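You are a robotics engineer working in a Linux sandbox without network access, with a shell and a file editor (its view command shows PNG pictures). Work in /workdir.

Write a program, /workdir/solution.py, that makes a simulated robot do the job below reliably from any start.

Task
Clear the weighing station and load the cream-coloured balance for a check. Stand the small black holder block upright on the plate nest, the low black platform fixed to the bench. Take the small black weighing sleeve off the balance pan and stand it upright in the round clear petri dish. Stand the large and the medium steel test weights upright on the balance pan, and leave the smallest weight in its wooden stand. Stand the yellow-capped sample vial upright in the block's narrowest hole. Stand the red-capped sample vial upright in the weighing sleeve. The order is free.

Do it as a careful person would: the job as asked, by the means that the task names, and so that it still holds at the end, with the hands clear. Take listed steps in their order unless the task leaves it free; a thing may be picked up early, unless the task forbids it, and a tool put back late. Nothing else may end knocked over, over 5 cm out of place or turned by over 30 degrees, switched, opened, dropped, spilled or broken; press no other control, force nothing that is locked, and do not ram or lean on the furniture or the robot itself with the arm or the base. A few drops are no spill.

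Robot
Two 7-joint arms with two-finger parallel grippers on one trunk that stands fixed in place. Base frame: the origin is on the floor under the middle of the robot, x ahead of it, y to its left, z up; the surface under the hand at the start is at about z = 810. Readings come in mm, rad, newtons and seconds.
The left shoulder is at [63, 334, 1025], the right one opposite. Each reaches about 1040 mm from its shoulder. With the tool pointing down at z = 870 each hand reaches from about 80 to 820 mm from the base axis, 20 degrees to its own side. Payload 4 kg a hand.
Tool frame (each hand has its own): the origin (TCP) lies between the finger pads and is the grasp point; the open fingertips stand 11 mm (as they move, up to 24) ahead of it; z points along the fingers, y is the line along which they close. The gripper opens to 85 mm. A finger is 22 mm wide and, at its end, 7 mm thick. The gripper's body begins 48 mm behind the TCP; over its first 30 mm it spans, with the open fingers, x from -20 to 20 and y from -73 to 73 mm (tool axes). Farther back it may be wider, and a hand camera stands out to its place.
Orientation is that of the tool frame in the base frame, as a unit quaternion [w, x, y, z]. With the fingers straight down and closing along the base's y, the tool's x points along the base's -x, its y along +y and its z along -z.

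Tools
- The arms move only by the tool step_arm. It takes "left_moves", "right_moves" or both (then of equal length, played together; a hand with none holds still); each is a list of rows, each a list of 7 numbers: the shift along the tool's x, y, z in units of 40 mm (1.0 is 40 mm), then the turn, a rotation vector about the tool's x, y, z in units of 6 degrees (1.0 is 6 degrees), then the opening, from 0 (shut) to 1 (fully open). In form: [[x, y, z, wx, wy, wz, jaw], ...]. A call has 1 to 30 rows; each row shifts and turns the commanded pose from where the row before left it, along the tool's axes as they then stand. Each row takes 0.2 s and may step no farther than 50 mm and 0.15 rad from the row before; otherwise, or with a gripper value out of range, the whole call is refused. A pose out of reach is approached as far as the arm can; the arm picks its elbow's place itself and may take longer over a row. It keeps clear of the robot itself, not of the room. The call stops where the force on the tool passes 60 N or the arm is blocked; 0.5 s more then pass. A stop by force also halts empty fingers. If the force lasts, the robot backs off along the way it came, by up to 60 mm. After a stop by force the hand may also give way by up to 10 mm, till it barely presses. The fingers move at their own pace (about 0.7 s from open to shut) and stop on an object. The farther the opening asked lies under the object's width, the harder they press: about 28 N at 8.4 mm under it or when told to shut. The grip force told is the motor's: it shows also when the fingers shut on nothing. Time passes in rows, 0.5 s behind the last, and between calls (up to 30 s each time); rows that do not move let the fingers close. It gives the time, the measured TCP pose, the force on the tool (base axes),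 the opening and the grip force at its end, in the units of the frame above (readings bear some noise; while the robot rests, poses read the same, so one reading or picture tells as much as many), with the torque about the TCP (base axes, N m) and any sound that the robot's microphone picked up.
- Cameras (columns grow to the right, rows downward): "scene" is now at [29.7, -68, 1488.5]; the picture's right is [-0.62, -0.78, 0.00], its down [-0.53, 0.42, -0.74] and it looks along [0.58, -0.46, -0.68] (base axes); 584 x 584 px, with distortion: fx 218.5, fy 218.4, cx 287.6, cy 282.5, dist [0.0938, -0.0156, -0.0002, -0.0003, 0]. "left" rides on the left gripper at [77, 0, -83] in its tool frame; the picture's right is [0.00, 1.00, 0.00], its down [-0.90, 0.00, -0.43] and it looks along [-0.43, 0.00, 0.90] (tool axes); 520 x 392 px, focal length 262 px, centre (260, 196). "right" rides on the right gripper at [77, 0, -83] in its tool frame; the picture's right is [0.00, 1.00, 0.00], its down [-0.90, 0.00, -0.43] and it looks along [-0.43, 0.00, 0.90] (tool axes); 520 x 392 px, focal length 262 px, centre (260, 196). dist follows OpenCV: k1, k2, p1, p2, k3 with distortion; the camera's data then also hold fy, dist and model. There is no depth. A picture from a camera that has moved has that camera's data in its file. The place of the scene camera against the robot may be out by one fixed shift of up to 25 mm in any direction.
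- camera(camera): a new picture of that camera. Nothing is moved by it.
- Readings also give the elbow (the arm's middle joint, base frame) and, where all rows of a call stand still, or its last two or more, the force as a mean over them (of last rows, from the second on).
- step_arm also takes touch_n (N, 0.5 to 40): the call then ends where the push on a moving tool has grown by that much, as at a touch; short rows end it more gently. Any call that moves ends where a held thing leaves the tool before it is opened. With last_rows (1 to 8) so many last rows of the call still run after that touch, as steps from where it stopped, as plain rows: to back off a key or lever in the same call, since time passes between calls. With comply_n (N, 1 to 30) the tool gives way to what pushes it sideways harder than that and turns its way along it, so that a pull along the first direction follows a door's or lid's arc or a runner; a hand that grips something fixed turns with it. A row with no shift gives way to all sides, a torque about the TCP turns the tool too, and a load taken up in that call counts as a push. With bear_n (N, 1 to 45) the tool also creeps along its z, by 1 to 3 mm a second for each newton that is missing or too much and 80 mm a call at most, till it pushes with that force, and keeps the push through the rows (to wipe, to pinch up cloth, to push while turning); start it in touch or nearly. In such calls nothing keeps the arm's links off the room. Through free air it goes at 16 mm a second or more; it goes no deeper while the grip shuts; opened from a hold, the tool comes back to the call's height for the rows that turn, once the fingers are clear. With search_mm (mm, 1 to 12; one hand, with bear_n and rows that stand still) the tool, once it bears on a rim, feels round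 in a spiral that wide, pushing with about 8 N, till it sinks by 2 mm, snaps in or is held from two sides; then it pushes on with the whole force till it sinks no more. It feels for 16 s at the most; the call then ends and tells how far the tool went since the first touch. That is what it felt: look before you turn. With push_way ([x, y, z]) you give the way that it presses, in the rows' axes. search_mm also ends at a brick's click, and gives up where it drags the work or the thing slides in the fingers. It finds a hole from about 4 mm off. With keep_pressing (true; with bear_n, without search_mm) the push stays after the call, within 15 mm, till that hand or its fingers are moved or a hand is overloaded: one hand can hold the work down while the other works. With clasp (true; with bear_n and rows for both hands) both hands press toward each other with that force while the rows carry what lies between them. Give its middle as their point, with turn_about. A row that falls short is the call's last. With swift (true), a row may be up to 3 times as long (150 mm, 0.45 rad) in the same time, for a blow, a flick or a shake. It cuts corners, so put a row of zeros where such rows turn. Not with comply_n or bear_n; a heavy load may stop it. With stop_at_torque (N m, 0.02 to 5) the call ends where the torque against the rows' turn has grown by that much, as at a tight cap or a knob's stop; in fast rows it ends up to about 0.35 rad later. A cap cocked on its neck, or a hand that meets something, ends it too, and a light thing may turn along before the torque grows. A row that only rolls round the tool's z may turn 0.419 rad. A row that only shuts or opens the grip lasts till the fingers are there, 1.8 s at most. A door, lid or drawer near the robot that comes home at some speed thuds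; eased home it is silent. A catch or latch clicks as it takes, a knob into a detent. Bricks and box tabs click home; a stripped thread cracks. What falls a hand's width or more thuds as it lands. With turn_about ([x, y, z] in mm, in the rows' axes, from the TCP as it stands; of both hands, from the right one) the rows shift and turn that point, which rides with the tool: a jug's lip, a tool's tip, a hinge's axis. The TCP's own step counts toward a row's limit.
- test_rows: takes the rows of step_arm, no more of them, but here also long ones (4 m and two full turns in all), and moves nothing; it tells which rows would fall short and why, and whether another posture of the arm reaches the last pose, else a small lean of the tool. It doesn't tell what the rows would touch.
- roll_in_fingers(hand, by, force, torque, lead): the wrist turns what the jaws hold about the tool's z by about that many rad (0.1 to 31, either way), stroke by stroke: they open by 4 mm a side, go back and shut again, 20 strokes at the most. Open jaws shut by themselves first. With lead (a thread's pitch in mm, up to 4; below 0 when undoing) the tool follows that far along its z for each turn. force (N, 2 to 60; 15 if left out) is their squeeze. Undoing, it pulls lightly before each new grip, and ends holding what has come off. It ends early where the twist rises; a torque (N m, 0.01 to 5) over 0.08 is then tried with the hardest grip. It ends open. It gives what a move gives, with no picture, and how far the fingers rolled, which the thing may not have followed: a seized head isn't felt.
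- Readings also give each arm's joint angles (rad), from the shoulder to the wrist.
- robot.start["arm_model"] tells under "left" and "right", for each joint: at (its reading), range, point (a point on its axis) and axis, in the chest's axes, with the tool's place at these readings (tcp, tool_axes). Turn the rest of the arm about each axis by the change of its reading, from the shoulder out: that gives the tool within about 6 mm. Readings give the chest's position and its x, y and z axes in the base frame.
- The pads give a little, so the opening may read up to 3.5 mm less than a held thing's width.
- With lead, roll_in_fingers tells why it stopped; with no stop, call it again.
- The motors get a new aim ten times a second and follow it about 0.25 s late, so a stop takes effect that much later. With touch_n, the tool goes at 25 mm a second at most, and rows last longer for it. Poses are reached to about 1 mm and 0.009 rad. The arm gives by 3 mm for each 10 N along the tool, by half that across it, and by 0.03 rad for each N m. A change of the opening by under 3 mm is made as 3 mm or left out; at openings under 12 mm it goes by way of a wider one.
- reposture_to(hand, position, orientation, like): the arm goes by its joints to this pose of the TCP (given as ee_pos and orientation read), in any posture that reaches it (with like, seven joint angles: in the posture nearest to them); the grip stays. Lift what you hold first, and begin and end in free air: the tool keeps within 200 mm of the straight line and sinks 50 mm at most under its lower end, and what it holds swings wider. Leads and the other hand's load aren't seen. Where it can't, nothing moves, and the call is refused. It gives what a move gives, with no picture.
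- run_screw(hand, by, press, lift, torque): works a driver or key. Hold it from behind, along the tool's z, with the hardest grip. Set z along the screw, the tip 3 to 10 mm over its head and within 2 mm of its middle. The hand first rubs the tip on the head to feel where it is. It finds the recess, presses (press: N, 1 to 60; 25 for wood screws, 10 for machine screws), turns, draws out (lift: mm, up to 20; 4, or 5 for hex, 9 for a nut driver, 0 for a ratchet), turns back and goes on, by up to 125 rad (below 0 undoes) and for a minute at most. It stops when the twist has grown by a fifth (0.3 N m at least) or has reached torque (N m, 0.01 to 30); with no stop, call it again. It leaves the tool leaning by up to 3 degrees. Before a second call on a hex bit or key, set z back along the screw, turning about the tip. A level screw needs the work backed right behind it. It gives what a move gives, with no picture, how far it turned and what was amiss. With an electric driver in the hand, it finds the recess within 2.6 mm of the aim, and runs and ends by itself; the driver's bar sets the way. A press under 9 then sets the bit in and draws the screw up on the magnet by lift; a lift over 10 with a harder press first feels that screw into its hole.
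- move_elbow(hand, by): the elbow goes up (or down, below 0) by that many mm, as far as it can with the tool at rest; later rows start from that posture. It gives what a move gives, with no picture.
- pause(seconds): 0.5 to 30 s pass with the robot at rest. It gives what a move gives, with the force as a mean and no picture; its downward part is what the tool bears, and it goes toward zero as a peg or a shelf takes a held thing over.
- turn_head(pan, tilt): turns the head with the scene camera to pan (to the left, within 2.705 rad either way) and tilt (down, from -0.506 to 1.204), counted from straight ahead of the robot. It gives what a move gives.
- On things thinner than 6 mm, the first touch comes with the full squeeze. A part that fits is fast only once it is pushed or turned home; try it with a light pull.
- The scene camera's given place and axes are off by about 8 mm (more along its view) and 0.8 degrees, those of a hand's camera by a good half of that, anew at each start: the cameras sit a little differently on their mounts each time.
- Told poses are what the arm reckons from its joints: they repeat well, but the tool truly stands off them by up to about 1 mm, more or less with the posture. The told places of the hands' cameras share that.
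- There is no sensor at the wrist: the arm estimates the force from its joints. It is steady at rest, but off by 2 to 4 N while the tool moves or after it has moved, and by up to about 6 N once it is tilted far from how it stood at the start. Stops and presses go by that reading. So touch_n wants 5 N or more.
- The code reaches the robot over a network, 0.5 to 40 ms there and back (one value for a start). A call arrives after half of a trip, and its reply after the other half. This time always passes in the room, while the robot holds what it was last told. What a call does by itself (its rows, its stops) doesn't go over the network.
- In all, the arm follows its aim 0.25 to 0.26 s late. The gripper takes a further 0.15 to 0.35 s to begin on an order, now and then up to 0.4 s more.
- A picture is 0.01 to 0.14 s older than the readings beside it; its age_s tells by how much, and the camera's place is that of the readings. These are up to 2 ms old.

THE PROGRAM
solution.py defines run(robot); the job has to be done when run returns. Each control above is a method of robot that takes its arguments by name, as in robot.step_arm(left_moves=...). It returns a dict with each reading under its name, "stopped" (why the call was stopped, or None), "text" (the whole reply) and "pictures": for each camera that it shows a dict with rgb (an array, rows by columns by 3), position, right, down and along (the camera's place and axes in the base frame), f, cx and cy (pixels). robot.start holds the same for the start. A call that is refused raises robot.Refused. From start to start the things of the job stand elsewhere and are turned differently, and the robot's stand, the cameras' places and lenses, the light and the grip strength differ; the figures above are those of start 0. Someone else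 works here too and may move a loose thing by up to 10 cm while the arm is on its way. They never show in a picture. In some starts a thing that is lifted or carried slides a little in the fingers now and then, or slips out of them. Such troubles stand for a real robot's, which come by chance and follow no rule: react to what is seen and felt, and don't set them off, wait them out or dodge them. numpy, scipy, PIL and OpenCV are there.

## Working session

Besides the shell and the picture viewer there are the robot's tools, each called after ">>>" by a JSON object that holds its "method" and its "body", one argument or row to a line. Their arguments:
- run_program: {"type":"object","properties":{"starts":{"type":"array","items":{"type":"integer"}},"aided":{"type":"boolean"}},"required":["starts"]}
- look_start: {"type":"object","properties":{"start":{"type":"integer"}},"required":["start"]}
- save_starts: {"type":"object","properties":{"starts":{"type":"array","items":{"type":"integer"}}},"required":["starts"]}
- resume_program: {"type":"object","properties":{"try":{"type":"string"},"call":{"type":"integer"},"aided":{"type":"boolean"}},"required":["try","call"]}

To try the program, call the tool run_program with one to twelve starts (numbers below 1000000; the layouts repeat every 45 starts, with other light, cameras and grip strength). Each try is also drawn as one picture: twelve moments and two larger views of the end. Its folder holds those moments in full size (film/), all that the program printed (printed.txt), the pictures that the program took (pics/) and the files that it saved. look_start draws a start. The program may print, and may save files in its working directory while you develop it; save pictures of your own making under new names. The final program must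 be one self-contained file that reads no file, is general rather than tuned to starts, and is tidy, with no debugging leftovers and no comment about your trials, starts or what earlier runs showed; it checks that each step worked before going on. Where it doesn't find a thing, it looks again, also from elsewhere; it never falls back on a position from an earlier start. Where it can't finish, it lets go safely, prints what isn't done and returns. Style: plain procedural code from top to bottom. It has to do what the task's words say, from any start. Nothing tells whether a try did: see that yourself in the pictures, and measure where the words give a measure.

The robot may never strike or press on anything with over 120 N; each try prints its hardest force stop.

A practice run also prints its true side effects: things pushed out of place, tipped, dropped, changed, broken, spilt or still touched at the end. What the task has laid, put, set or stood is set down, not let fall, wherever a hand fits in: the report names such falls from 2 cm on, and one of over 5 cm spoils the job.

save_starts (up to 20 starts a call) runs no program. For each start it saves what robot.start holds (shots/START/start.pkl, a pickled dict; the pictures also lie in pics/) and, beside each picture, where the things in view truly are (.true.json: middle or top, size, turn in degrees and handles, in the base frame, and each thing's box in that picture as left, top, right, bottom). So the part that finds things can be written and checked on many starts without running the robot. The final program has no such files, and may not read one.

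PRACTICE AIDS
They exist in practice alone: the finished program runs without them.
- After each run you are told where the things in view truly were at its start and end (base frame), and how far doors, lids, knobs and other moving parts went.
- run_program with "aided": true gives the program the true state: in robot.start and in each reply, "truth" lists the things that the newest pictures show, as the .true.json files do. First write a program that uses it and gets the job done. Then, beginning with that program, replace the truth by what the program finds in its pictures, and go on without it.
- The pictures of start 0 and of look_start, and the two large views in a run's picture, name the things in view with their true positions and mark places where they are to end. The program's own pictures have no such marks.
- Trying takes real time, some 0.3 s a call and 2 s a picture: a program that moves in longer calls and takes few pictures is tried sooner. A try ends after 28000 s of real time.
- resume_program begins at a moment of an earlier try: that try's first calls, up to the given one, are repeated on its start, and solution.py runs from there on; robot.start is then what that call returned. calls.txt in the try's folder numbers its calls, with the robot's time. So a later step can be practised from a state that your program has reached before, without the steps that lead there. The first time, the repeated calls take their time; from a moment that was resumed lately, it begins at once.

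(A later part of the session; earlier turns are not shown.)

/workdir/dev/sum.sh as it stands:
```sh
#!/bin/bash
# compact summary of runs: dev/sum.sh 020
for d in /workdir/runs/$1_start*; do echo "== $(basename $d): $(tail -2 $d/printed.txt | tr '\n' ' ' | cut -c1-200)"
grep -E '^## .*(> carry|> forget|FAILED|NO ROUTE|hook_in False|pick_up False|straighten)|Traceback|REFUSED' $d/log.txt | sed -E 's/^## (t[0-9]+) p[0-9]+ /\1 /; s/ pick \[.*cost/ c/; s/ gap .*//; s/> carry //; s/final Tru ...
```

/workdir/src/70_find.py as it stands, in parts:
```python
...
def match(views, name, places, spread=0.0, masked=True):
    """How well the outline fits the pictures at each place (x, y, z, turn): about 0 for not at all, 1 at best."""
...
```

>>> {"method": "run_program", "body": {
  "starts": [57,58,61,65,67,68,70,73,75,76],
  "aided": true
}}

```text
start 57: the program ran to its end; ended at 563 s after 328 calls; force stops 0; side effects: none; picture: runs/030_start57/film.png
truly, at the start (base frame, mm): vial holder block middle [865.0, 170.0, 836.0], turned -169.0 degrees; plate nest top [822.0, -261.0, 839.0], turned 45.0 degrees; weighing sleeve top [689.0, 252.0, 871.0], turned -8.0 degrees; petri dish top [901.0, -37.0, 814.0], turned -16.0 degrees; hundred gram test weight middle [426.0, -12.0, 829.0], turned 74.0 degrees; weighing pan top [704.0, 275.0, 868.0], turned 45.0 degrees; fifty gram test weight middle [609.0, -32.0, 825.0], turned 166.0 degrees; sample vial middle [950.0, -232.0, 833.0], turned -159.0 degrees; holder block narrow hole top [880.0, 159.0, 835.0], turned -169.0 degrees; sample vial middle [758.0, 117.0, 833.0], turned -33.0 degrees; vial cap middle [514.0, 170.0, 946.0], turned -69.0 degrees; vial cap middle [500.0, 156.0, 946.0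], turned -44.0 degrees; vial cap middle [486.0, 142.0, 946.0], turned -13.0 degrees; vial cap middle [528.0, 156.0, 946.0], turned -91.0 degrees; glass vial middle [514.0, 170.0, 926.0], turned -69.0 degrees; glass vial middle [500.0, 156.0, 926.0], turned -44.0 degrees
truly, at the end (base frame, mm): vial holder block middle [823.0, -259.0, 865.0], turned -126.0 degrees; plate nest top [822.0, -261.0, 839.0], turned 45.0 degrees; weighing sleeve top [900.0, -36.0, 817.0], turned -28.0 degrees; petri dish top [901.0, -37.0, 814.0], turned -16.0 degrees; hundred gram test weight middle [714.0, 296.0, 887.0], turned 54.0 degrees; weighing pan top [704.0, 275.0, 867.0], turned 45.0 degrees; fifty gram test weight middle [686.0, 271.0, 882.0], turned -126.0 degrees; sample vial middle [841.0, -257.0, 887.0], turned -170.0 degrees; holder block narrow hole top [842.0, -257.0, 864.0], turned -126.0 degrees; sample vial middle [899.0, -36.0, 840.0], turned -6.0 degrees; barrier belt middle [181.0, 748.0, 929.0], its own corners [[-121.0, 1040.0, 905.0], [482.0, 457.0, 905.0], [482.0, 457.0, 955.0], [-121.0, 1040.0, 955.0]], 8% lying open; barrier belt middle [401.0, 1016.0, 929.0], its own corners [[120.0, 1288.0, 905.0], [683.0, 745.0, 905.0], [683.0, 745.0, 955.0], [120.0, 1288.0, 955.0]], 8% lying open
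truly, parts that move: balance power key slides from 0 (shut) to 2 (open) mm: -0 at the start, -0 to -0 on the way, -0 at the end; balance tare key slides from 0 (shut) to 2 (open) mm: -0 at the start, -0 to -0 on the way, -0 at the end; emergency stop slides from 0 (shut) to 6 (open) mm: 0 at the start, 0 to 0 on the way, 0 at the end; rear clamp jaw slides from -1 (shut) to 3 (open) mm: -1.1 at the start, -1.1 to -1.1 on the way, -1.1 at the end; front clamp jaw slides from -1 (shut) to 3 (open) mm: -1.1 at the start, -1.1 to -1.1 on the way, -1.1 at the end; shaker run key slides from 0 (shut) to 2 (open) mm: -0 at the start, -0 to -0 on the way, -0 at the end; clamp valve turns from 0 (shut) to 90 (open) degrees: 0 at the start, 0 to 0 on the way, 0 at the end; shaker speed dial turns from -60 (shut) to 60 (open) degrees: -60 at the start, -60 to -60 on the way, -60 at the end
Everything is in its place.
sim 563 s, cpu 53 s, 50 pictures, tries 0111111

start 58: the program ran to its end; ended at 550 s after 319 calls; force stops 0; side effects: none; picture: runs/030_start58/film.png
truly, at the start (base frame, mm): vial holder block middle [602.0, -668.0, 836.0], turned 57.0 degrees; plate nest top [396.0, -766.0, 839.0], turned 0.0 degrees; weighing sleeve top [709.0, -302.0, 871.0], turned -147.0 degrees; petri dish top [685.0, -802.0, 814.0], turned -70.0 degrees; weighing pan top [692.0, -303.0, 868.0], turned 0.0 degrees; fifty gram test weight middle [310.0, -229.0, 825.0], turned -134.0 degrees; holder block narrow hole top [584.0, -671.0, 835.0], turned 57.0 degrees; sample vial middle [455.0, -357.0, 833.0], turned -2.0 degrees; glass vial middle [387.0, -649.0, 962.0], turned 30.0 degrees; rear clamp jaw middle [387.0, -627.0, 925.0], slid to -1.1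 (shut -1.0, open 3.0); front clamp jaw middle [387.0, -670.0, 925.0], slid to -1.1 (shut -1.0, open 3.0); vial cap middle [444.0, -243.0, 946.0], turned -58.0 degrees; vial cap middle [464.0, -243.0, 946.0], turned -89.0 degrees; vial cap middle [424.0, -243.0, 946.0], turned -53.0 degrees; vial cap middle [484.0, -243.0, 946.0], turned -114.0 degrees; vial cap middle [404.0, -243.0, 946.0], turned 165.0 degrees
truly, at the end (base frame, mm): vial holder block middle [400.0, -765.0, 865.0], turned 40.0 degrees; plate nest top [396.0, -766.0, 839.0], turned 0.0 degrees; weighing sleeve top [685.0, -802.0, 817.0], turned 123.0 degrees; petri dish top [685.0, -802.0, 814.0], turned -70.0 degrees; hundred gram test weight middle [712.0, -293.0, 887.0], turned 50.0 degrees; weighing pan top [692.0, -303.0, 867.0], turned 0.0 degrees; fifty gram test weight middle [675.0, -312.0, 882.0], turned -5.0 degrees; sample vial middle [382.0, -763.0, 887.0], turned 105.0 degrees; holder block narrow hole top [381.0, -762.0, 864.0], turned 40.0 degrees; sample vial middle [685.0, -802.0, 840.0], turned -86.0 degrees; emergency stop middle [85.0, -769.0, 899.0], slid to 0.0 (shut 0.0, open 6.0); glass vial middle [387.0, -649.0, 962.0], turned 30.0 degrees; clamp valve middle [82.0, -845.0, 862.0], turned to 0.0 degrees (shut 0.0, open 90.0); front clamp jaw middle [387.0, -670.0, 925.0], slid to -1.1 (shut -1.0, open 3.0); air pump switch middle [22.0, -845.0, 862.0], turned to 0.0 degrees (shut 0.0, open 90.0); rear clamp jaw middle [387.0, -627.0, 925.0], slid to -1.1 (shut -1.0, open 3.0)
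truly, parts that move: rear clamp jaw slides from -1 (shut) to 3 (open) mm: -1.1 at the start, -1.1 to -1.1 on the way, -1.1 at the end; front clamp jaw slides from -1 (shut) to 3 (open) mm: -1.1 at the start, -1.1 to -1.1 on the way, -1.1 at the end; emergency stop slides from 0 (shut) to 6 (open) mm: 0 at the start, 0 to 0 on the way, 0 at the end; clamp valve turns from 0 (shut) to 90 (open) degrees: 0 at the start, 0 to 0 on the way, 0 at the end; air pump switch turns from 0 (shut) to 90 (open) degrees: 0 at the start, 0 to 0 on the way, 0 at the end; balance calibrate key slides from 0 (shut) to 2 (open) mm: -0 at the start, -0 to -0 on the way, -0 at the end; balance tare key slides from 0 (shut) to 2 (open) mm: -0 at the start, -0 to -0 on the way, -0 at the end; balance power key slides from 0 (shut) to 2 (open) mm: -0 at the start, -0 to -0 on the way, -0 at the end
Everything is in its place.
sim 550 s, cpu 57 s, 54 pictures, tries 0111121

start 61: the program ran to its end; ended at 570 s after 363 calls; force stops 0; side effects: none; picture: runs/030_start61/film.png
truly, at the start (base frame, mm): vial holder block middle [510.0, 749.0, 836.0], turned 168.0 degrees; plate nest top [765.0, 397.0, 839.0], turned 90.0 degrees; weighing sleeve top [296.0, 715.0, 871.0], turned -42.0 degrees; petri dish top [761.0, 753.0, 814.0], turned -84.0 degrees; hundred gram test weight middle [545.0, 251.0, 829.0], turned 48.0 degrees; weighing pan top [303.0, 692.0, 868.0], turned 90.0 degrees; fifty gram test weight middle [382.0, 459.0, 825.0], turned 127.0 degrees; sample vial middle [608.0, 337.0, 833.0], turned 26.0 degrees; holder block narrow hole top [519.0, 733.0, 835.0], turned 168.0 degrees; sample vial middle [332.0, 341.0, 833.0], turned -19.0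 degrees; balance power key middle [255.0, 815.0, 1065.0], slid to -0.0 (shut 0.0, open 2.0); vial cap middle [243.0, 484.0, 946.0], turned -24.0 degrees; vial cap middle [263.0, 484.0, 946.0], turned -46.0 degrees; vial cap middle [243.0, 464.0, 946.0], turned 1.0 degrees; vial cap middle [283.0, 484.0, 946.0], turned -75.0 degrees; glass vial middle [243.0, 484.0, 926.0], turned -24.0 degrees
truly, at the end (base frame, mm): vial holder block middle [765.0, 397.0, 865.0], turned 125.0 degrees; plate nest top [765.0, 397.0, 839.0], turned 90.0 degrees; weighing sleeve top [762.0, 753.0, 817.0], turned -132.0 degrees; petri dish top [760.0, 753.0, 814.0], turned -84.0 degrees; hundred gram test weight middle [311.0, 710.0, 887.0], turned 154.0 degrees; weighing pan top [303.0, 692.0, 867.0], turned 90.0 degrees; fifty gram test weight middle [292.0, 673.0, 882.0], turned 44.0 degrees; sample vial middle [761.0, 379.0, 887.0], turned -83.0 degrees; holder block narrow hole top [761.0, 379.0, 864.0], turned 125.0 degrees; vial cap middle [243.0, 484.0, 946.0], turned -24.0 degrees; vial cap middle [263.0, 484.0, 946.0], turned -46.0 degrees; vial cap middle [283.0, 484.0, 946.0], turned -75.0 degrees; vial cap middle [303.0, 484.0, 946.0], turned -161.0 degrees; vial cap middle [243.0, 464.0, 946.0], turned 1.0 degrees
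truly, parts that move: balance power key slides from 0 (shut) to 2 (open) mm: -0 at the start, -0 to -0 on the way, -0 at the end; balance tare key slides from 0 (shut) to 2 (open) mm: -0 at the start, -0 to -0 on the way, -0 at the end; balance calibrate key slides from 0 (shut) to 2 (open) mm: -0 at the start, -0 to -0 on the way, -0 at the end; front clamp jaw slides from -1 (shut) to 3 (open) mm: -1.1 at the start, -1.1 to -1.1 on the way, -1.1 at the end; rear clamp jaw slides from -1 (shut) to 3 (open) mm: -1.1 at the start, -1.1 to -1.1 on the way, -1.1 at the end; emergency stop slides from 0 (shut) to 6 (open) mm: 0 at the start, 0 to 0 on the way, 0 at the end; shaker heat dial turns from -60 (shut) to 60 (open) degrees: -60 at the start, -60 to -60 on the way, -60 at the end; air pump switch turns from 0 (shut) to 90 (open) degrees: 0 at the start, 0 to 0 on the way, 0 at the end
Everything is in its place.
sim 570 s, cpu 59 s, 59 pictures, tries 0113111

start 65: the program ran to its end; ended at 478 s after 304 calls; force stops 0; side effects: none; picture: runs/030_start65/film.png
truly, at the start (base frame, mm): vial holder block middle [501.0, -593.0, 836.0], turned -95.0 degrees; plate nest top [446.0, -716.0, 839.0], turned 0.0 degrees; weighing sleeve top [767.0, -234.0, 871.0], turned 155.0 degrees; petri dish top [648.0, -808.0, 814.0], turned 26.0 degrees; hundred gram test weight middle [580.0, -494.0, 829.0], turned 162.0 degrees; weighing pan top [742.0, -253.0, 868.0], turned 0.0 degrees; fifty gram test weight middle [492.0, -300.0, 825.0], turned 127.0 degrees; sample vial middle [662.0, -718.0, 833.0], turned 59.0 degrees; holder block narrow hole top [516.0, -582.0, 835.0], turned -95.0 degrees; sample vial middle [446.0, -315.0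, 833.0], turned 16.0 degrees; glass vial middle [437.0, -599.0, 962.0], turned 30.0 degrees; rear clamp jaw middle [437.0, -577.0, 925.0], slid to -1.1 (shut -1.0, open 3.0); front clamp jaw middle [437.0, -620.0, 925.0], slid to -1.1 (shut -1.0, open 3.0); vial clamp module middle [437.0, -592.0, 875.0], turned 0.0 degrees; vial cap middle [454.0, -193.0, 946.0], turned 165.0 degrees; vial cap middle [474.0, -193.0, 946.0], turned -53.0 degrees
truly, at the end (base frame, mm): vial holder block middle [447.0, -716.0, 865.0], turned -135.0 degrees; plate nest top [446.0, -716.0, 839.0], turned 0.0 degrees; weighing sleeve top [648.0, -809.0, 817.0], turned 106.0 degrees; petri dish top [648.0, -808.0, 814.0], turned 26.0 degrees; hundred gram test weight middle [760.0, -241.0, 887.0], turned -73.0 degrees; weighing pan top [742.0, -253.0, 867.0], turned 0.0 degrees; fifty gram test weight middle [726.0, -241.0, 882.0], turned 71.0 degrees; sample vial middle [465.0, -717.0, 887.0], turned 88.0 degrees; holder block narrow hole top [466.0, -717.0, 864.0], turned -135.0 degrees; sample vial middle [648.0, -808.0, 840.0], turned -85.0 degrees; emergency stop middle [135.0, -719.0, 899.0], slid to 0.0 (shut 0.0, open 6.0); clamp valve middle [132.0, -795.0, 862.0], turned to 0.0 degrees (shut 0.0, open 90.0); air pump switch middle [72.0, -795.0, 862.0], turned to 0.0 degrees (shut 0.0, open 90.0); sample vial middle [240.0, -915.0, 836.0], turned -12.0 degrees; shaker heat dial middle [7.0, -796.0, 862.0], turned to -60.0 degrees (shut -60.0, open 60.0); shaker run key middle [6.0, -717.0, 876.0], slid to -0.0 (shut 0.0, open 2.0)
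truly, parts that move: rear clamp jaw slides from -1 (shut) to 3 (open) mm: -1.1 at the start, -1.1 to -1.1 on the way, -1.1 at the end; front clamp jaw slides from -1 (shut) to 3 (open) mm: -1.1 at the start, -1.1 to -1.1 on the way, -1.1 at the end; emergency stop slides from 0 (shut) to 6 (open) mm: 0 at the start, 0 to 0 on the way, 0 at the end; clamp valve turns from 0 (shut) to 90 (open) degrees: 0 at the start, 0 to 0 on the way, 0 at the end; air pump switch turns from 0 (shut) to 90 (open) degrees: 0 at the start, 0 to 0 on the way, 0 at the end; shaker heat dial turns from -60 (shut) to 60 (open) degrees: -60 at the start, -60 to -60 on the way, -60 at the end; shaker run key slides from 0 (shut) to 2 (open) mm: -0 at the start, -0 to -0 on the way, -0 at the end; balance calibrate key slides from 0 (shut) to 2 (open) mm: -0 at the start, -0 to -0 on the way, -0 at the end
Everything is in its place.
sim 478 s, cpu 58 s, 56 pictures, tries 0111112

start 67: the program ran to its end; ended at 558 s after 319 calls; force stops 0; side effects: none; picture: runs/030_start67/film.png
truly, at the start (base frame, mm): vial holder block middle [776.0, 121.0, 836.0], turned -85.0 degrees; plate nest top [751.0, -261.0, 839.0], turned 45.0 degrees; weighing sleeve top [635.0, 301.0, 871.0], turned -27.0 degrees; petri dish top [882.0, 71.0, 814.0], turned -39.0 degrees; hundred gram test weight middle [440.0, -58.0, 829.0], turned 94.0 degrees; weighing pan top [633.0, 275.0, 868.0], turned 45.0 degrees; fifty gram test weight middle [346.0, 6.0, 825.0], turned -74.0 degrees; sample vial middle [957.0, -21.0, 833.0], turned 153.0 degrees; holder block narrow hole top [788.0, 134.0, 835.0], turned -85.0 degrees; sample vial middle [298.0, 71.0, 833.0], turned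 148.0 degrees; vial cap middle [443.0, 170.0, 946.0], turned -69.0 degrees; vial cap middle [429.0, 156.0, 946.0], turned -44.0 degrees; vial cap middle [415.0, 142.0, 946.0], turned -13.0 degrees; vial cap middle [458.0, 156.0, 946.0], turned -91.0 degrees; vial cap middle [401.0, 128.0, 946.0], turned -8.0 degrees; vial cap middle [472.0, 142.0, 946.0], turned -120.0 degrees
truly, at the end (base frame, mm): vial holder block middle [751.0, -261.0, 865.0], turned -45.0 degrees; plate nest top [751.0, -261.0, 839.0], turned 45.0 degrees; weighing sleeve top [881.0, 69.0, 817.0], turned -89.0 degrees; petri dish top [883.0, 70.0, 814.0], turned -38.0 degrees; hundred gram test weight middle [636.0, 296.0, 887.0], turned 76.0 degrees; weighing pan top [633.0, 275.0, 867.0], turned 45.0 degrees; fifty gram test weight middle [610.0, 270.0, 882.0], turned -42.0 degrees; sample vial middle [751.0, -243.0, 887.0], turned -159.0 degrees; holder block narrow hole top [752.0, -242.0, 864.0], turned -45.0 degrees; sample vial middle [880.0, 69.0, 840.0], turned 106.0 degrees; barrier belt middle [110.0, 748.0, 929.0], its own corners [[-191.0, 1040.0, 905.0], [412.0, 457.0, 905.0], [412.0, 457.0, 955.0], [-191.0, 1040.0, 955.0]], 8% lying open; barrier belt middle [331.0, 1016.0, 929.0], its own corners [[49.0, 1288.0, 905.0], [612.0, 745.0, 905.0], [612.0, 745.0, 955.0], [49.0, 1288.0, 955.0]], 8% lying open; mains switch middle [407.0, -720.0, 862.0], turned to 90.0 degrees (shut 0.0, open 90.0); shaker speed dial middle [450.0, -675.0, 862.0], turned to -60.0 degrees (shut -60.0, open 60.0)
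truly, parts that move: rear clamp jaw slides from -1 (shut) to 3 (open) mm: -1.1 at the start, -1.1 to -1.1 on the way, -1.1 at the end; emergency stop slides from 0 (shut) to 6 (open) mm: 0 at the start, 0 to 0 on the way, 0 at the end; front clamp jaw slides from -1 (shut) to 3 (open) mm: -1.1 at the start, -1.1 to -1.1 on the way, -1.1 at the end; shaker run key slides from 0 (shut) to 2 (open) mm: -0 at the start, -0 to -0 on the way, -0 at the end; shaker speed dial turns from -60 (shut) to 60 (open) degrees: -60 at the start, -60 to -60 on the way, -60 at the end; shaker heat dial turns from -60 (shut) to 60 (open) degrees: -60 at the start, -60 to -60 on the way, -60 at the end; mains switch turns from 0 (shut) to 90 (open) degrees: 90 at the start, 90 to 90 on the way, 90 at the end; clamp valve turns from 0 (shut) to 90 (open) degrees: 0 at the start, 0 to 0 on the way, 0 at the end
Everything is in its place.
sim 558 s, cpu 50 s, 48 pictures, tries 0111111

start 68: the program ran to its end; ended at 503 s after 297 calls; force stops 0; side effects: none; picture: runs/030_start68/film.png
truly, at the start (base frame, mm): vial holder block middle [682.0, -378.0, 836.0], turned 79.0 degrees; plate nest top [346.0, -716.0, 839.0], turned 0.0 degrees; weighing sleeve top [629.0, -242.0, 871.0], turned 6.0 degrees; petri dish top [696.0, -765.0, 814.0], turned 75.0 degrees; hundred gram test weight middle [241.0, -539.0, 829.0], turned -22.0 degrees; weighing pan top [642.0, -253.0, 868.0], turned 0.0 degrees; fifty gram test weight middle [241.0, -167.0, 825.0], turned 134.0 degrees; sample vial middle [460.0, -648.0, 833.0], turned 161.0 degrees; holder block narrow hole top [666.0, -388.0, 835.0], turned 79.0 degrees; sample vial middle [404.0, -416.0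, 833.0], turned 0.0 degrees; glass vial middle [337.0, -599.0, 962.0], turned 30.0 degrees; rear clamp jaw middle [337.0, -577.0, 925.0], slid to -1.1 (shut -1.0, open 3.0); front clamp jaw middle [337.0, -620.0, 925.0], slid to -1.1 (shut -1.0, open 3.0); vial cap middle [374.0, -193.0, 946.0], turned -53.0 degrees; vial cap middle [394.0, -193.0, 946.0], turned -58.0 degrees; vial cap middle [354.0, -193.0, 946.0], turned 165.0 degrees
truly, at the end (base frame, mm): vial holder block middle [347.0, -717.0, 865.0], turned 48.0 degrees; plate nest top [346.0, -716.0, 839.0], turned 0.0 degrees; weighing sleeve top [696.0, -766.0, 817.0], turned -71.0 degrees; petri dish top [696.0, -765.0, 814.0], turned 75.0 degrees; hundred gram test weight middle [659.0, -242.0, 887.0], turned 80.0 degrees; weighing pan top [642.0, -253.0, 867.0], turned 0.0 degrees; fifty gram test weight middle [623.0, -241.0, 882.0], turned -127.0 degrees; sample vial middle [329.0, -717.0, 887.0], turned -126.0 degrees; holder block narrow hole top [329.0, -717.0, 864.0], turned 48.0 degrees; sample vial middle [696.0, -766.0, 840.0], turned 43.0 degrees; emergency stop middle [35.0, -719.0, 899.0], slid to 0.0 (shut 0.0, open 6.0); glass vial middle [337.0, -599.0, 962.0], turned 30.0 degrees; front clamp jaw middle [337.0, -620.0, 925.0], slid to -1.1 (shut -1.0, open 3.0); clamp valve middle [32.0, -795.0, 862.0], turned to 0.0 degrees (shut 0.0, open 90.0); sample vial middle [180.0, -915.0, 836.0], turned 19.0 degrees; sample vial middle [140.0, -915.0, 836.0], turned -12.0 degrees
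truly, parts that move: rear clamp jaw slides from -1 (shut) to 3 (open) mm: -1.1 at the start, -1.1 to -1.1 on the way, -1.1 at the end; front clamp jaw slides from -1 (shut) to 3 (open) mm: -1.1 at the start, -1.1 to -1.1 on the way, -1.1 at the end; emergency stop slides from 0 (shut) to 6 (open) mm: 0 at the start, 0 to 0 on the way, 0 at the end; clamp valve turns from 0 (shut) to 90 (open) degrees: 0 at the start, 0 to 0 on the way, 0 at the end; balance calibrate key slides from 0 (shut) to 2 (open) mm: -0 at the start, -0 to -0 on the way, -0 at the end; balance tare key slides from 0 (shut) to 2 (open) mm: -0 at the start, -0 to -0 on the way, -0 at the end; balance power key slides from 0 (shut) to 2 (open) mm: -0 at the start, -0 to -0 on the way, -0 at the end
Everything is in its place.
sim 503 s, cpu 55 s, 48 pictures, tries 0111111

start 70: the program ran to its end; ended at 590 s after 337 calls; force stops 0; side effects: none; picture: runs/030_start70/film.png
truly, at the start (base frame, mm): vial holder block middle [720.0, -398.0, 836.0], turned -65.0 degrees; plate nest top [346.0, -716.0, 839.0], turned 0.0 degrees; weighing sleeve top [660.0, -263.0, 871.0], turned -40.0 degrees; petri dish top [441.0, -815.0, 814.0], turned 83.0 degrees; hundred gram test weight middle [198.0, -489.0, 829.0], turned 2.0 degrees; weighing pan top [642.0, -253.0, 868.0], turned 0.0 degrees; fifty gram test weight middle [283.0, -506.0, 825.0], turned -38.0 degrees; sample vial middle [643.0, -557.0, 833.0], turned 63.0 degrees; holder block narrow hole top [727.0, -381.0, 835.0], turned -65.0 degrees; sample vial middle [351.0, -411.0, 833.0], turned -144.0 degrees; vial cap middle [434.0, -193.0, 946.0], turned -114.0 degrees; vial cap middle [414.0, -193.0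, 946.0], turned -89.0 degrees; vial cap middle [394.0, -193.0, 946.0], turned -58.0 degrees; glass vial middle [434.0, -193.0, 926.0], turned -114.0 degrees; vial cap middle [434.0, -213.0, 946.0], turned -136.0 degrees; vial cap middle [374.0, -193.0, 946.0], turned -53.0 degrees
truly, at the end (base frame, mm): vial holder block middle [347.0, -717.0, 865.0], turned -134.0 degrees; plate nest top [346.0, -716.0, 839.0], turned 0.0 degrees; weighing sleeve top [442.0, -815.0, 817.0], turned 172.0 degrees; petri dish top [441.0, -815.0, 814.0], turned 83.0 degrees; hundred gram test weight middle [659.0, -242.0, 887.0], turned 109.0 degrees; weighing pan top [642.0, -253.0, 867.0], turned 0.0 degrees; fifty gram test weight middle [622.0, -242.0, 882.0], turned 51.0 degrees; sample vial middle [366.0, -717.0, 887.0], turned 103.0 degrees; holder block narrow hole top [366.0, -717.0, 864.0], turned -134.0 degrees; sample vial middle [442.0, -815.0, 840.0], turned -101.0 degrees; emergency stop middle [35.0, -719.0, 899.0], slid to 0.0 (shut 0.0, open 6.0); glass vial middle [337.0, -599.0, 962.0], turned 30.0 degrees; front clamp jaw middle [337.0, -620.0, 925.0], slid to -1.1 (shut -1.0, open 3.0); clamp valve middle [32.0, -795.0, 862.0], turned to 0.0 degrees (shut 0.0, open 90.0); sample vial middle [180.0, -915.0, 836.0], turned 19.0 degrees; sample vial middle [140.0, -915.0, 836.0], turned -12.0 degrees
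truly, parts that move: rear clamp jaw slides from -1 (shut) to 3 (open) mm: -1.1 at the start, -1.1 to -1.1 on the way, -1.1 at the end; front clamp jaw slides from -1 (shut) to 3 (open) mm: -1.1 at the start, -1.1 to -1.1 on the way, -1.1 at the end; balance calibrate key slides from 0 (shut) to 2 (open) mm: -0 at the start, -0 to -0 on the way, -0 at the end; clamp valve turns from 0 (shut) to 90 (open) degrees: 0 at the start, 0 to 0 on the way, 0 at the end; air pump switch turns from 0 (shut) to 90 (open) degrees: 0 at the start, 0 to 0 on the way, 0 at the end; emergency stop slides from 0 (shut) to 6 (open) mm: 0 at the start, 0 to 0 on the way, 0 at the end; balance tare key slides from 0 (shut) to 2 (open) mm: -0 at the start, -0 to -0 on the way, -0 at the end; balance power key slides from 0 (shut) to 2 (open) mm: -0 at the start, -0 to -0 on the way, -0 at the end
Everything is in its place.
sim 590 s, cpu 54 s, 52 pictures, tries 0111111

start 73: the program ran to its end; ended at 765 s after 433 calls; force stops 0; side effects: none; picture: runs/030_start73/film.png
truly, at the start (base frame, mm): vial holder block middle [818.0, 57.0, 836.0], turned 103.0 degrees; plate nest top [822.0, -190.0, 839.0], turned 45.0 degrees; weighing sleeve top [694.0, 318.0, 871.0], turned -160.0 degrees; petri dish top [995.0, 157.0, 814.0], turned -166.0 degrees; hundred gram test weight middle [357.0, 90.0, 829.0], turned -117.0 degrees; weighing pan top [704.0, 346.0, 868.0], turned 45.0 degrees; fifty gram test weight middle [508.0, -49.0, 825.0], turned 180.0 degrees; sample vial middle [919.0, 50.0, 833.0], turned -33.0 degrees; holder block narrow hole top [808.0, 42.0, 835.0], turned 103.0 degrees; sample vial middle [586.0, -125.0, 833.0], turned -2.0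 degrees; vial cap middle [443.0, 170.0, 946.0], turned 15.0 degrees; vial cap middle [457.0, 184.0, 946.0], turned -150.0 degrees; vial cap middle [471.0, 198.0, 946.0], turned -8.0 degrees; vial cap middle [458.0, 156.0, 946.0], turned 34.0 degrees; vial cap middle [486.0, 213.0, 946.0], turned -13.0 degrees; vial cap middle [500.0, 227.0, 946.0], turned -44.0 degrees
truly, at the end (base frame, mm): vial holder block middle [820.0, -190.0, 865.0], turned 140.0 degrees; plate nest top [822.0, -190.0, 839.0], turned 45.0 degrees; weighing sleeve top [996.0, 160.0, 817.0], turned 102.0 degrees; petri dish top [995.0, 157.0, 814.0], turned -166.0 degrees; hundred gram test weight middle [682.0, 341.0, 887.0], turned -95.0 degrees; weighing pan top [704.0, 346.0, 867.0], turned 45.0 degrees; fifty gram test weight middle [722.0, 353.0, 882.0], turned -110.0 degrees; sample vial middle [821.0, -208.0, 887.0], turned -2.0 degrees; holder block narrow hole top [821.0, -208.0, 864.0], turned 140.0 degrees; sample vial middle [996.0, 160.0, 840.0], turned 95.0 degrees; barrier belt middle [181.0, 819.0, 929.0], its own corners [[-121.0, 1111.0, 905.0], [482.0, 527.0, 905.0], [482.0, 527.0, 955.0], [-121.0, 1111.0, 955.0]], 8% lying open; barrier belt middle [402.0, 1087.0, 929.0], its own corners [[120.0, 1358.0, 905.0], [683.0, 816.0, 905.0], [683.0, 816.0, 955.0], [120.0, 1358.0, 955.0]], 8% lying open
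truly, parts that move: rear clamp jaw slides from -1 (shut) to 3 (open) mm: -1.1 at the start, -1.1 to -1.1 on the way, -1.1 at the end; front clamp jaw slides from -1 (shut) to 3 (open) mm: -1.1 at the start, -1.1 to -1.1 on the way, -1.1 at the end; emergency stop slides from 0 (shut) to 6 (open) mm: 0 at the start, 0 to 0 on the way, 0 at the end; shaker run key slides from 0 (shut) to 2 (open) mm: -0 at the start, -0 to -0 on the way, -0 at the end; clamp valve turns from 0 (shut) to 90 (open) degrees: 0 at the start, 0 to 0 on the way, 0 at the end; air pump switch turns from 0 (shut) to 90 (open) degrees: 0 at the start, 0 to 0 on the way, 0 at the end; shaker heat dial turns from -60 (shut) to 60 (open) degrees: -60 at the start, -60 to -60 on the way, -60 at the end; mains switch turns from 0 (shut) to 90 (open) degrees: 90 at the start, 90 to 90 on the way, 90 at the end
Everything is in its place.
sim 765 s, cpu 60 s, 68 pictures, tries 0111411

start 75: the program ran to its end; ended at 516 s after 312 calls; force stops 0; side effects: none; picture: runs/030_start75/film.png
truly, at the start (base frame, mm): vial holder block middle [874.0, -77.0, 836.0], turned 31.0 degrees; plate nest top [822.0, -261.0, 839.0], turned 45.0 degrees; weighing sleeve top [704.0, 275.0, 871.0], turned 45.0 degrees; petri dish top [916.0, 58.0, 814.0], turned -24.0 degrees; hundred gram test weight middle [593.0, 51.0, 829.0], turned 12.0 degrees; weighing pan top [704.0, 275.0, 868.0], turned 45.0 degrees; fifty gram test weight middle [410.0, 20.0, 825.0], turned 95.0 degrees; sample vial middle [955.0, -294.0, 833.0], turned -125.0 degrees; holder block narrow hole top [856.0, -71.0, 835.0], turned 31.0 degrees; sample vial middle [630.0, 25.0, 833.0], turned 153.0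 degrees; vial cap middle [471.0, 128.0, 946.0], turned -8.0 degrees; vial cap middle [457.0, 114.0, 946.0], turned -150.0 degrees; vial cap middle [486.0, 142.0, 946.0], turned -13.0 degrees; vial cap middle [443.0, 100.0, 946.0], turned 15.0 degrees; vial cap middle [500.0, 156.0, 946.0], turned -44.0 degrees; vial cap middle [514.0, 170.0, 946.0], turned -69.0 degrees
truly, at the end (base frame, mm): vial holder block middle [823.0, -260.0, 865.0], turned 44.0 degrees; plate nest top [822.0, -261.0, 839.0], turned 45.0 degrees; weighing sleeve top [915.0, 58.0, 817.0], turned -8.0 degrees; petri dish top [916.0, 58.0, 814.0], turned -24.0 degrees; hundred gram test weight middle [696.0, 257.0, 887.0], turned -47.0 degrees; weighing pan top [704.0, 275.0, 867.0], turned 45.0 degrees; fifty gram test weight middle [710.0, 296.0, 882.0], turned 73.0 degrees; holder block narrow hole top [804.0, -259.0, 864.0], turned 44.0 degrees; barrier belt middle [181.0, 748.0, 929.0], its own corners [[-121.0, 1040.0, 905.0], [482.0, 457.0, 905.0], [482.0, 457.0, 955.0], [-121.0, 1040.0, 955.0]], 8% lying open; barrier belt middle [401.0, 1016.0, 929.0], its own corners [[120.0, 1288.0, 905.0], [683.0, 745.0, 905.0], [683.0, 745.0, 955.0], [120.0, 1288.0, 955.0]], 8% lying open
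truly, parts that move: rear clamp jaw slides from -1 (shut) to 3 (open) mm: -1.1 at the start, -1.1 to -1.1 on the way, -1.1 at the end; front clamp jaw slides from -1 (shut) to 3 (open) mm: -1.1 at the start, -1.1 to -1.1 on the way, -1.1 at the end; shaker run key slides from 0 (shut) to 2 (open) mm: -0 at the start, -0 to -0 on the way, -0 at the end; emergency stop slides from 0 (shut) to 6 (open) mm: 0 at the start, 0 to 0 on the way, 0 at the end; shaker heat dial turns from -60 (shut) to 60 (open) degrees: -60 at the start, -60 to -60 on the way, -60 at the end; shaker speed dial turns from -60 (shut) to 60 (open) degrees: -60 at the start, -60 to -60 on the way, -60 at the end; air pump switch turns from 0 (shut) to 90 (open) degrees: 0 at the start, 0 to 0 on the way, 0 at the end; mains switch turns from 0 (shut) to 90 (open) degrees: 90 at the start, 90 to 90 on the way, 90 at the end
Everything is in its place.
sim 516 s, cpu 51 s, 48 pictures, tries 0111111

start 76: the program ran to its end; ended at 556 s after 317 calls; force stops 0; side effects: none; picture: runs/030_start76/film.png
truly, at the start (base frame, mm): vial holder block middle [900.0, 100.0, 836.0], turned -172.0 degrees; plate nest top [786.0, -226.0, 839.0], turned 45.0 degrees; weighing sleeve top [666.0, 286.0, 871.0], turned 121.0 degrees; petri dish top [827.0, -105.0, 814.0], turned 92.0 degrees; hundred gram test weight middle [656.0, -241.0, 829.0], turned -59.0 degrees; weighing pan top [668.0, 310.0, 868.0], turned 45.0 degrees; fifty gram test weight middle [469.0, -100.0, 825.0], turned 88.0 degrees; sample vial middle [962.0, -31.0, 833.0], turned 60.0 degrees; holder block narrow hole top [914.0, 88.0, 835.0], turned -172.0 degrees; sample vial middle [448.0, -49.0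, 833.0], turned 134.0 degrees; vial cap middle [451.0, 177.0, 946.0], turned -13.0 degrees; vial cap middle [436.0, 163.0, 946.0], turned -8.0 degrees; vial cap middle [465.0, 192.0, 946.0], turned -44.0 degrees; vial cap middle [422.0, 149.0, 946.0], turned -150.0 degrees; vial cap middle [478.0, 206.0, 946.0], turned -69.0 degrees; vial cap middle [408.0, 135.0, 946.0], turned 15.0 degrees
truly, at the end (base frame, mm): vial holder block middle [786.0, -223.0, 865.0], turned -114.0 degrees; plate nest top [786.0, -226.0, 839.0], turned 45.0 degrees; weighing sleeve top [829.0, -104.0, 817.0], turned 72.0 degrees; petri dish top [827.0, -105.0, 814.0], turned 92.0 degrees; hundred gram test weight middle [693.0, 319.0, 887.0], turned 4.0 degrees; weighing pan top [668.0, 310.0, 867.0], turned 45.0 degrees; fifty gram test weight middle [651.0, 308.0, 882.0], turned 153.0 degrees; sample vial middle [803.0, -217.0, 887.0], turned 91.0 degrees; holder block narrow hole top [803.0, -217.0, 864.0], turned -114.0 degrees; sample vial middle [829.0, -104.0, 840.0], turned 145.0 degrees; barrier belt middle [145.0, 784.0, 929.0], its own corners [[-156.0, 1076.0, 905.0], [447.0, 492.0, 905.0], [447.0, 492.0, 955.0], [-156.0, 1076.0, 955.0]], 8% lying open; barrier belt middle [366.0, 1052.0, 929.0], its own corners [[84.0, 1323.0, 905.0], [648.0, 781.0, 905.0], [648.0, 781.0, 955.0], [84.0, 1323.0, 955.0]], 8% lying open; mains switch middle [442.0, -684.0, 862.0], turned to 90.0 degrees (shut 0.0, open 90.0)
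truly, parts that move: rear clamp jaw slides from -1 (shut) to 3 (open) mm: -1.1 at the start, -1.1 to -1.1 on the way, -1.1 at the end; front clamp jaw slides from -1 (shut) to 3 (open) mm: -1.1 at the start, -1.1 to -1.1 on the way, -1.1 at the end; emergency stop slides from 0 (shut) to 6 (open) mm: 0 at the start, 0 to 0 on the way, 0 at the end; shaker run key slides from 0 (shut) to 2 (open) mm: -0 at the start, -0 to -0 on the way, -0 at the end; shaker heat dial turns from -60 (shut) to 60 (open) degrees: -60 at the start, -60 to -60 on the way, -60 at the end; air pump switch turns from 0 (shut) to 90 (open) degrees: 0 at the start, 0 to 0 on the way, 0 at the end; shaker speed dial turns from -60 (shut) to 60 (open) degrees: -60 at the start, -60 to -60 on the way, -60 at the end; clamp valve turns from 0 (shut) to 90 (open) degrees: 0 at the start, 0 to 0 on the way, 0 at the end
Everything is in its place.
sim 556 s, cpu 49 s, 50 pictures, tries 0111111
```

```bash
cd /workdir && cp -r src dev/src_030 && dev/sum.sh 030; cat > dev/forces.py <<'E'
import sys,re,glob,numpy as np
for d in sorted(glob.glob('/workdir/runs/%s_start*'%sys.argv[1])):
    out=[]; ctx=''
    for l in open(d+'/log.txt'):
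        m=re.match(r'## t\d+ p\d+ > (carry \w+|search_around|check_work)',l)
        if m: ctx=m[1]
        m=re.match(r'(\d+) (\w+) (\w) \d+ t(\S+) \[(\S+)\] F \[(\S+)\]',l)
        if m:
            f=np.linalg.norm(eval(m[6]))
            if f>float(sys.argv[2]): out.append('%s:%s t%s z%s F%.0f%s'%(m[1],ctx[:12],m[4],m[5].split(',')[2],f,' stop' if 'stopped' in l else ''))
    print(d.split('/')[-1],'; '.join(out))
E
python3 dev/forces.py 030 9; python3 dev/forces.py 029 9; for s in 61 75; do grep "measure" runs/030_start$s/log.txt | tail -7 | cut -c1-150; done
```

```text
== 030_start57: Everything is in its place. sim 563 s, cpu 53 s, 50 pictures, tries 0111111 
t144 sleeve right c 0.34 ;t205 red vial right c 0.23 ;t262 large weight left c 0.27 ;t320 medium weight left c 0.26 ;t362 block right c 1.64 ;t421 yellow vial right c 1.51 ;t543 > straighten_arm right;
== 030_start58: Everything is in its place. sim 550 s, cpu 57 s, 54 pictures, tries 0111121 
t165 block right c 0.01 ;t205 sleeve right c 0.11 ;t252 red vial right c 0.51 ;t307 yellow vial right c 0.61 ;t359 large weight right c 0.95 ;t404 medium weight right c 1.84 ;t421 < pick_up False 31.60;t421 > forget medium weight;t449 medium weight right c 2.60 ;
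== 030_start61: Everything is in its place. sim 570 s, cpu 59 s, 59 pictures, tries 0113111 
t137 block left c 0.08 ;t178 sleeve left c 0.58 ;t230 yellow vial left c 0.82 ;t257 TRAVEL FAILED left [706.9,356.1,977.3,24.1,30.0] [599.3;t279 yellow vial left c 6.77 ASIDE;t321 > forget yellow vial;t333 large weight left c 0.93 ;t378 medium weight left c 0.95 ;t418 red vial left c 3.18 ;t471 yellow vial left c 0.56 ;
== 030_start65: Everything is in its place. sim 478 s, cpu 58 s, 56 pictures, tries 0111112 
t131 sleeve right c 0.16 ;t140 > forget sleeve;t140 < pick_up False 33.10;t140 > forget sleeve;t157 block right c 0.62 ;t198 yellow vial right c 0.54 ;t248 sleeve right c 0.04 ;t292 large weight right c 0.25 ;t336 red vial right c 0.32 ;t389 medium weight right c 0.96 ;
== 030_start67: Everything is in its place. sim 558 s, cpu 50 s, 48 pictures, tries 0111111 
t117 sleeve left c 0.29 ;t177 block right c 0.33 ;t241 large weight left c 0.44 ;t305 medium weight left c 0.38 ;t350 yellow vial right c 1.39 ;t424 red vial left c 2.00 ;
== 030_start68: Everything is in its place. sim 503 s, cpu 55 s, 48 pictures, tries 0111111 
t140 sleeve right c 0.08 ;t186 block right c 0.08 ;t226 red vial right c 0.56 ;t286 yellow vial right c 0.66 ;t339 large weight left c 0.66 ;t398 medium weight left c 1.25 ;
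== 030_start70: Everything is in its place. sim 590 s, cpu 54 s, 52 pictures, tries 0111111 
t73 > straighten_arm left;t211 block right c 0.10 ;t250 sleeve right c 0.25 ;t298 large weight left c 0.48 ;t364 yellow vial right c 0.59 ;t428 medium weight left c 0.65 ;t485 red vial right c 0.91 ;
== 030_start73: Everything is in its place. sim 765 s, cpu 60 s, 68 pictures, tries 0111411 
t161 block right c 0.21 ;t217 yellow vial right c 1.16 ;t280 sleeve left c 1.28 ;t343 medium weight left c 0.32 ;t387 large weight left c 0.19 ;t409 TRAVEL FAILED left [679.2,341.8,929.4,-9.0,10.0] [356.0;t430 large weight right c 11.86 ASIDE;t494 > forget large weight;t516 large weight right c 4.50 ASIDE;t565 red vial left c 1.05 ;t646 large weight left c 0.05 ;
== 030_start75: Everything is in its place. sim 516 s, cpu 51 s, 48 pictures, tries 0111111 
t128 block right c 0.25 ;t183 sleeve left c 0.50 ;t242 medium weight left c 0.54 ;t286 large weight left c 0.64 ;t327 red vial left c 0.49 ;t383 yellow vial right c 1.03 ;
== 030_start76: Everything is in its place. sim 556 s, cpu 49 s, 50 pictures, tries 0111111 
t137 sleeve right c 0.37 ;t194 large weight left c 0.15 ;t253 medium weight left c 0.23 ;t297 red vial right c 0.26 ;t368 block right c 1.33 ;t411 yellow vial right c 1.41 ;
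030_start57 
030_start58 277:carry medium t480.6 z845.1 F11
030_start61 
030_start65 
030_start67 
030_start68 
030_start70 
030_start73 
030_start75 
030_start76 
029_start10 
029_start11 
029_start42 
029_start5 
029_start8 
029_start9 
## t540 p54   measure dish views 2 r 7 sure 3.27 bench [355.8,4.5,810.0] shift [-0.1,0.0] err[0.8,0.4] 
## t540 p54   measure red vial views 2 r 7 sure 3.11 bench [355.9,3.6,817.0] shift [0.4,0.0] err[0.7,0.6] 
## t540 p54   measure filled sleeve views 2 r 7 sure 1.47 bench [356.0,3.4,814.0] shift [0.9,-0.4] err[-0.1,0.7] 
## t551 p56   measure filled block views 2 r 7 sure 2.48 bench [-0.6,0.4,839.0] shift [0.6,0.1] err[0.1,0.0] dturn 0.9 
## t551 p56   measure yellow vial views 2 r 7 sure 3.50 bench [-18.6,4.4,864.0] shift [0.5,0.0] err[0.1,0.1] 
## t563 p58   measure large weight views 2 r 7 sure 2.15 bench [312.3,453.6,868.0] shift [0.1,0.0] err[0.7,-0.4] 
## t563 p58   measure medium weight views 2 r 7 sure 1.75 bench [276.6,473.5,868.0] shift [-0.5,0.4] err[-0.2,1.0] 
## t466 p43   measure dish views 2 r 7 sure 2.69 bench [293.2,156.2,810.0] shift [3.0,0.6] err[2.5,0.7] 
## t466 p43   measure red vial views 2 r 7 sure 2.18 bench [291.3,158.3,817.0] shift [1.8,0.4] err[1.6,-0.1] 
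## t466 p43   measure filled sleeve views 2 r 7 sure 1.67 bench [289.9,158.3,814.0] shift [0.9,-1.9] err[-0.4,-0.1] 
## t480 p45   measure filled block views 2 r 7 sure 2.15 bench [0.6,-1.3,839.0] shift [0.1,0.2] err[0.6,0.3] dturn 0.2 
## t480 p45   measure yellow vial views 2 r 7 sure 2.71 bench [-11.6,12.2,864.0] shift [-0.1,0.2] err[0.4,0.2] 
## t508 p47   measure large weight views 2 r 7 sure 1.75 bench [276.8,453.4,868.0] shift [0.8,1.5] err[0.3,-0.2] 
## t508 p47   measure medium weight views 2 r 7 sure 2.34 bench [313.6,472.3,868.0] shift [-0.9,0.2] err[-1.1,0.2] 
```

```bash
cd /workdir && awk '/t404 p.* > carry/,/t5[0-9][0-9] /' runs/030_start58/log.txt | grep -v " r 3 " | cut -c1-190 | grep -A3 -B3 "stopped\|pick_up" | head -50
```

```text
## t416 p42   measure medium weight views 1 r 7 sure 1.78 bench [-88.7,536.0,810.0] shift [0.0,-0.5] err[0.2,-0.6] 
## t416 p42   measure medium weight views 2 r 7 sure 2.26 bench [-88.7,536.0,810.0] shift [0.0,0.0] err[0.2,-0.6] 
246 step r 2 t417.2 [308.1,-225.7,876.2] F [-0.9,-1.6,1.1] gap 31.6 0.1 q [1.2,0.3,0.5,2.3,0.3,0.7,-2.2]  
247 step r 10 t420.1 [308.3,-225.7,844.5] F [-1.4,-0.8,1.9] gap 31.6 0.0 q [1.2,0.4,0.5,2.3,0.3,0.6,-2.2] stopped in row 10 (right hand): the force on the tool changed by as much as was aske
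248 step r 4 t421.4 [308.5,-224.8,879.0] F [0.1,-1.2,-1.1] gap 31.6 0.0 q [1.2,0.3,0.5,2.3,0.3,0.8,-2.2]  
## t421 p42 < pick_up False 31.60
## t421 p42 > forget medium weight
## t421 p42 > search_around [-88.7,536.0,825.0] ['medium weight']
249 step r 1 t422.3 [308.7,-224.8,904.2] F [0.4,-1.7,0.5] gap 31.6 0.2 q [1.2,0.2,0.5,2.2,0.3,0.9,-2.2]  
--
276 step r 2 t478.1 [309.8,-224.1,876.3] F [0.4,-1.9,0.0] gap 31.6 0.0 q [0.9,0.3,0.1,2.2,0.4,0.8,0.7]  
277 step r 10 t480.6 [308.2,-225.3,845.1] F [-3.4,-2.4,10.1] gap 31.6 0.1 q [0.9,0.4,0.1,2.3,0.4,0.7,0.7]  
278 step r 4 t482.4 [308.6,-224.9,843.3] F [-0.4,-1.8,5.2] gap 17.6 39.8 q [0.9,0.4,0.1,2.3,0.4,0.7,0.7]  
## t484 p46 < pick_up True 17.60
280 step r 2 t484.6 [307.7,-224.8,898.1] F [-0.6,-1.5,-1.0] gap 17.6 39.7 q [0.9,0.3,0.1,2.2,0.4,0.9,0.8]  
281 step r 18 t488.7 [437.3,-79.7,950.7] F [-0.6,-1.5,0.2] gap 17.6 39.9 q [0.7,0.6,0.5,1.4,-0.5,1.5,-0.5]  
282 step r 16 t492.6 [671.3,-316.9,929.6] F [0.1,-0.3,-0.3] gap 17.6 39.9 q [0.3,0.8,0.9,1.4,-1.0,1.3,-1.5]  
283 move r 0 t494.3 [671.3,-316.7,929.7] F [0.2,-0.4,0.8] gap 17.6 39.9 q [0.1,0.7,0.4,1.4,-0.7,1.1,-1.7]  
284 step r 1 t495.1 [672.7,-316.8,929.5] F [-0.6,-0.8,0.4] gap 17.6 39.8 q [0.1,0.7,0.4,1.4,-0.7,1.1,-1.7]  
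286 step r 26 t501.7 [672.6,-316.9,899.1] F [-0.2,-1.0,2.5] gap 17.6 39.7 q [0.1,0.7,0.4,1.4,-0.7,1.0,-1.7] stopped in row 25 (right hand): the force on the tool changed by as much as was as
287 step r 4 t503.0 [672.7,-316.8,898.9] F [-0.4,-0.6,2.8] gap 17.6 39.5 q [0.1,0.7,0.4,1.4,-0.7,1.0,-1.7]  
288 step r 1 t503.8 [672.3,-317.4,900.5] F [-0.9,-1.1,0.4] gap 17.6 40.1 q [0.1,0.7,0.4,1.4,-0.7,1.0,-1.7]  
289 step r 7 t505.5 [672.5,-316.5,899.2] F [-0.8,-0.9,2.0] gap 17.6 40.0 q [0.1,0.7,0.4,1.4,-0.7,1.0,-1.7] stopped in row 6 (right hand): the force on the tool changed by as much as was aske
## t506 p46 < touch_down -2.09
```

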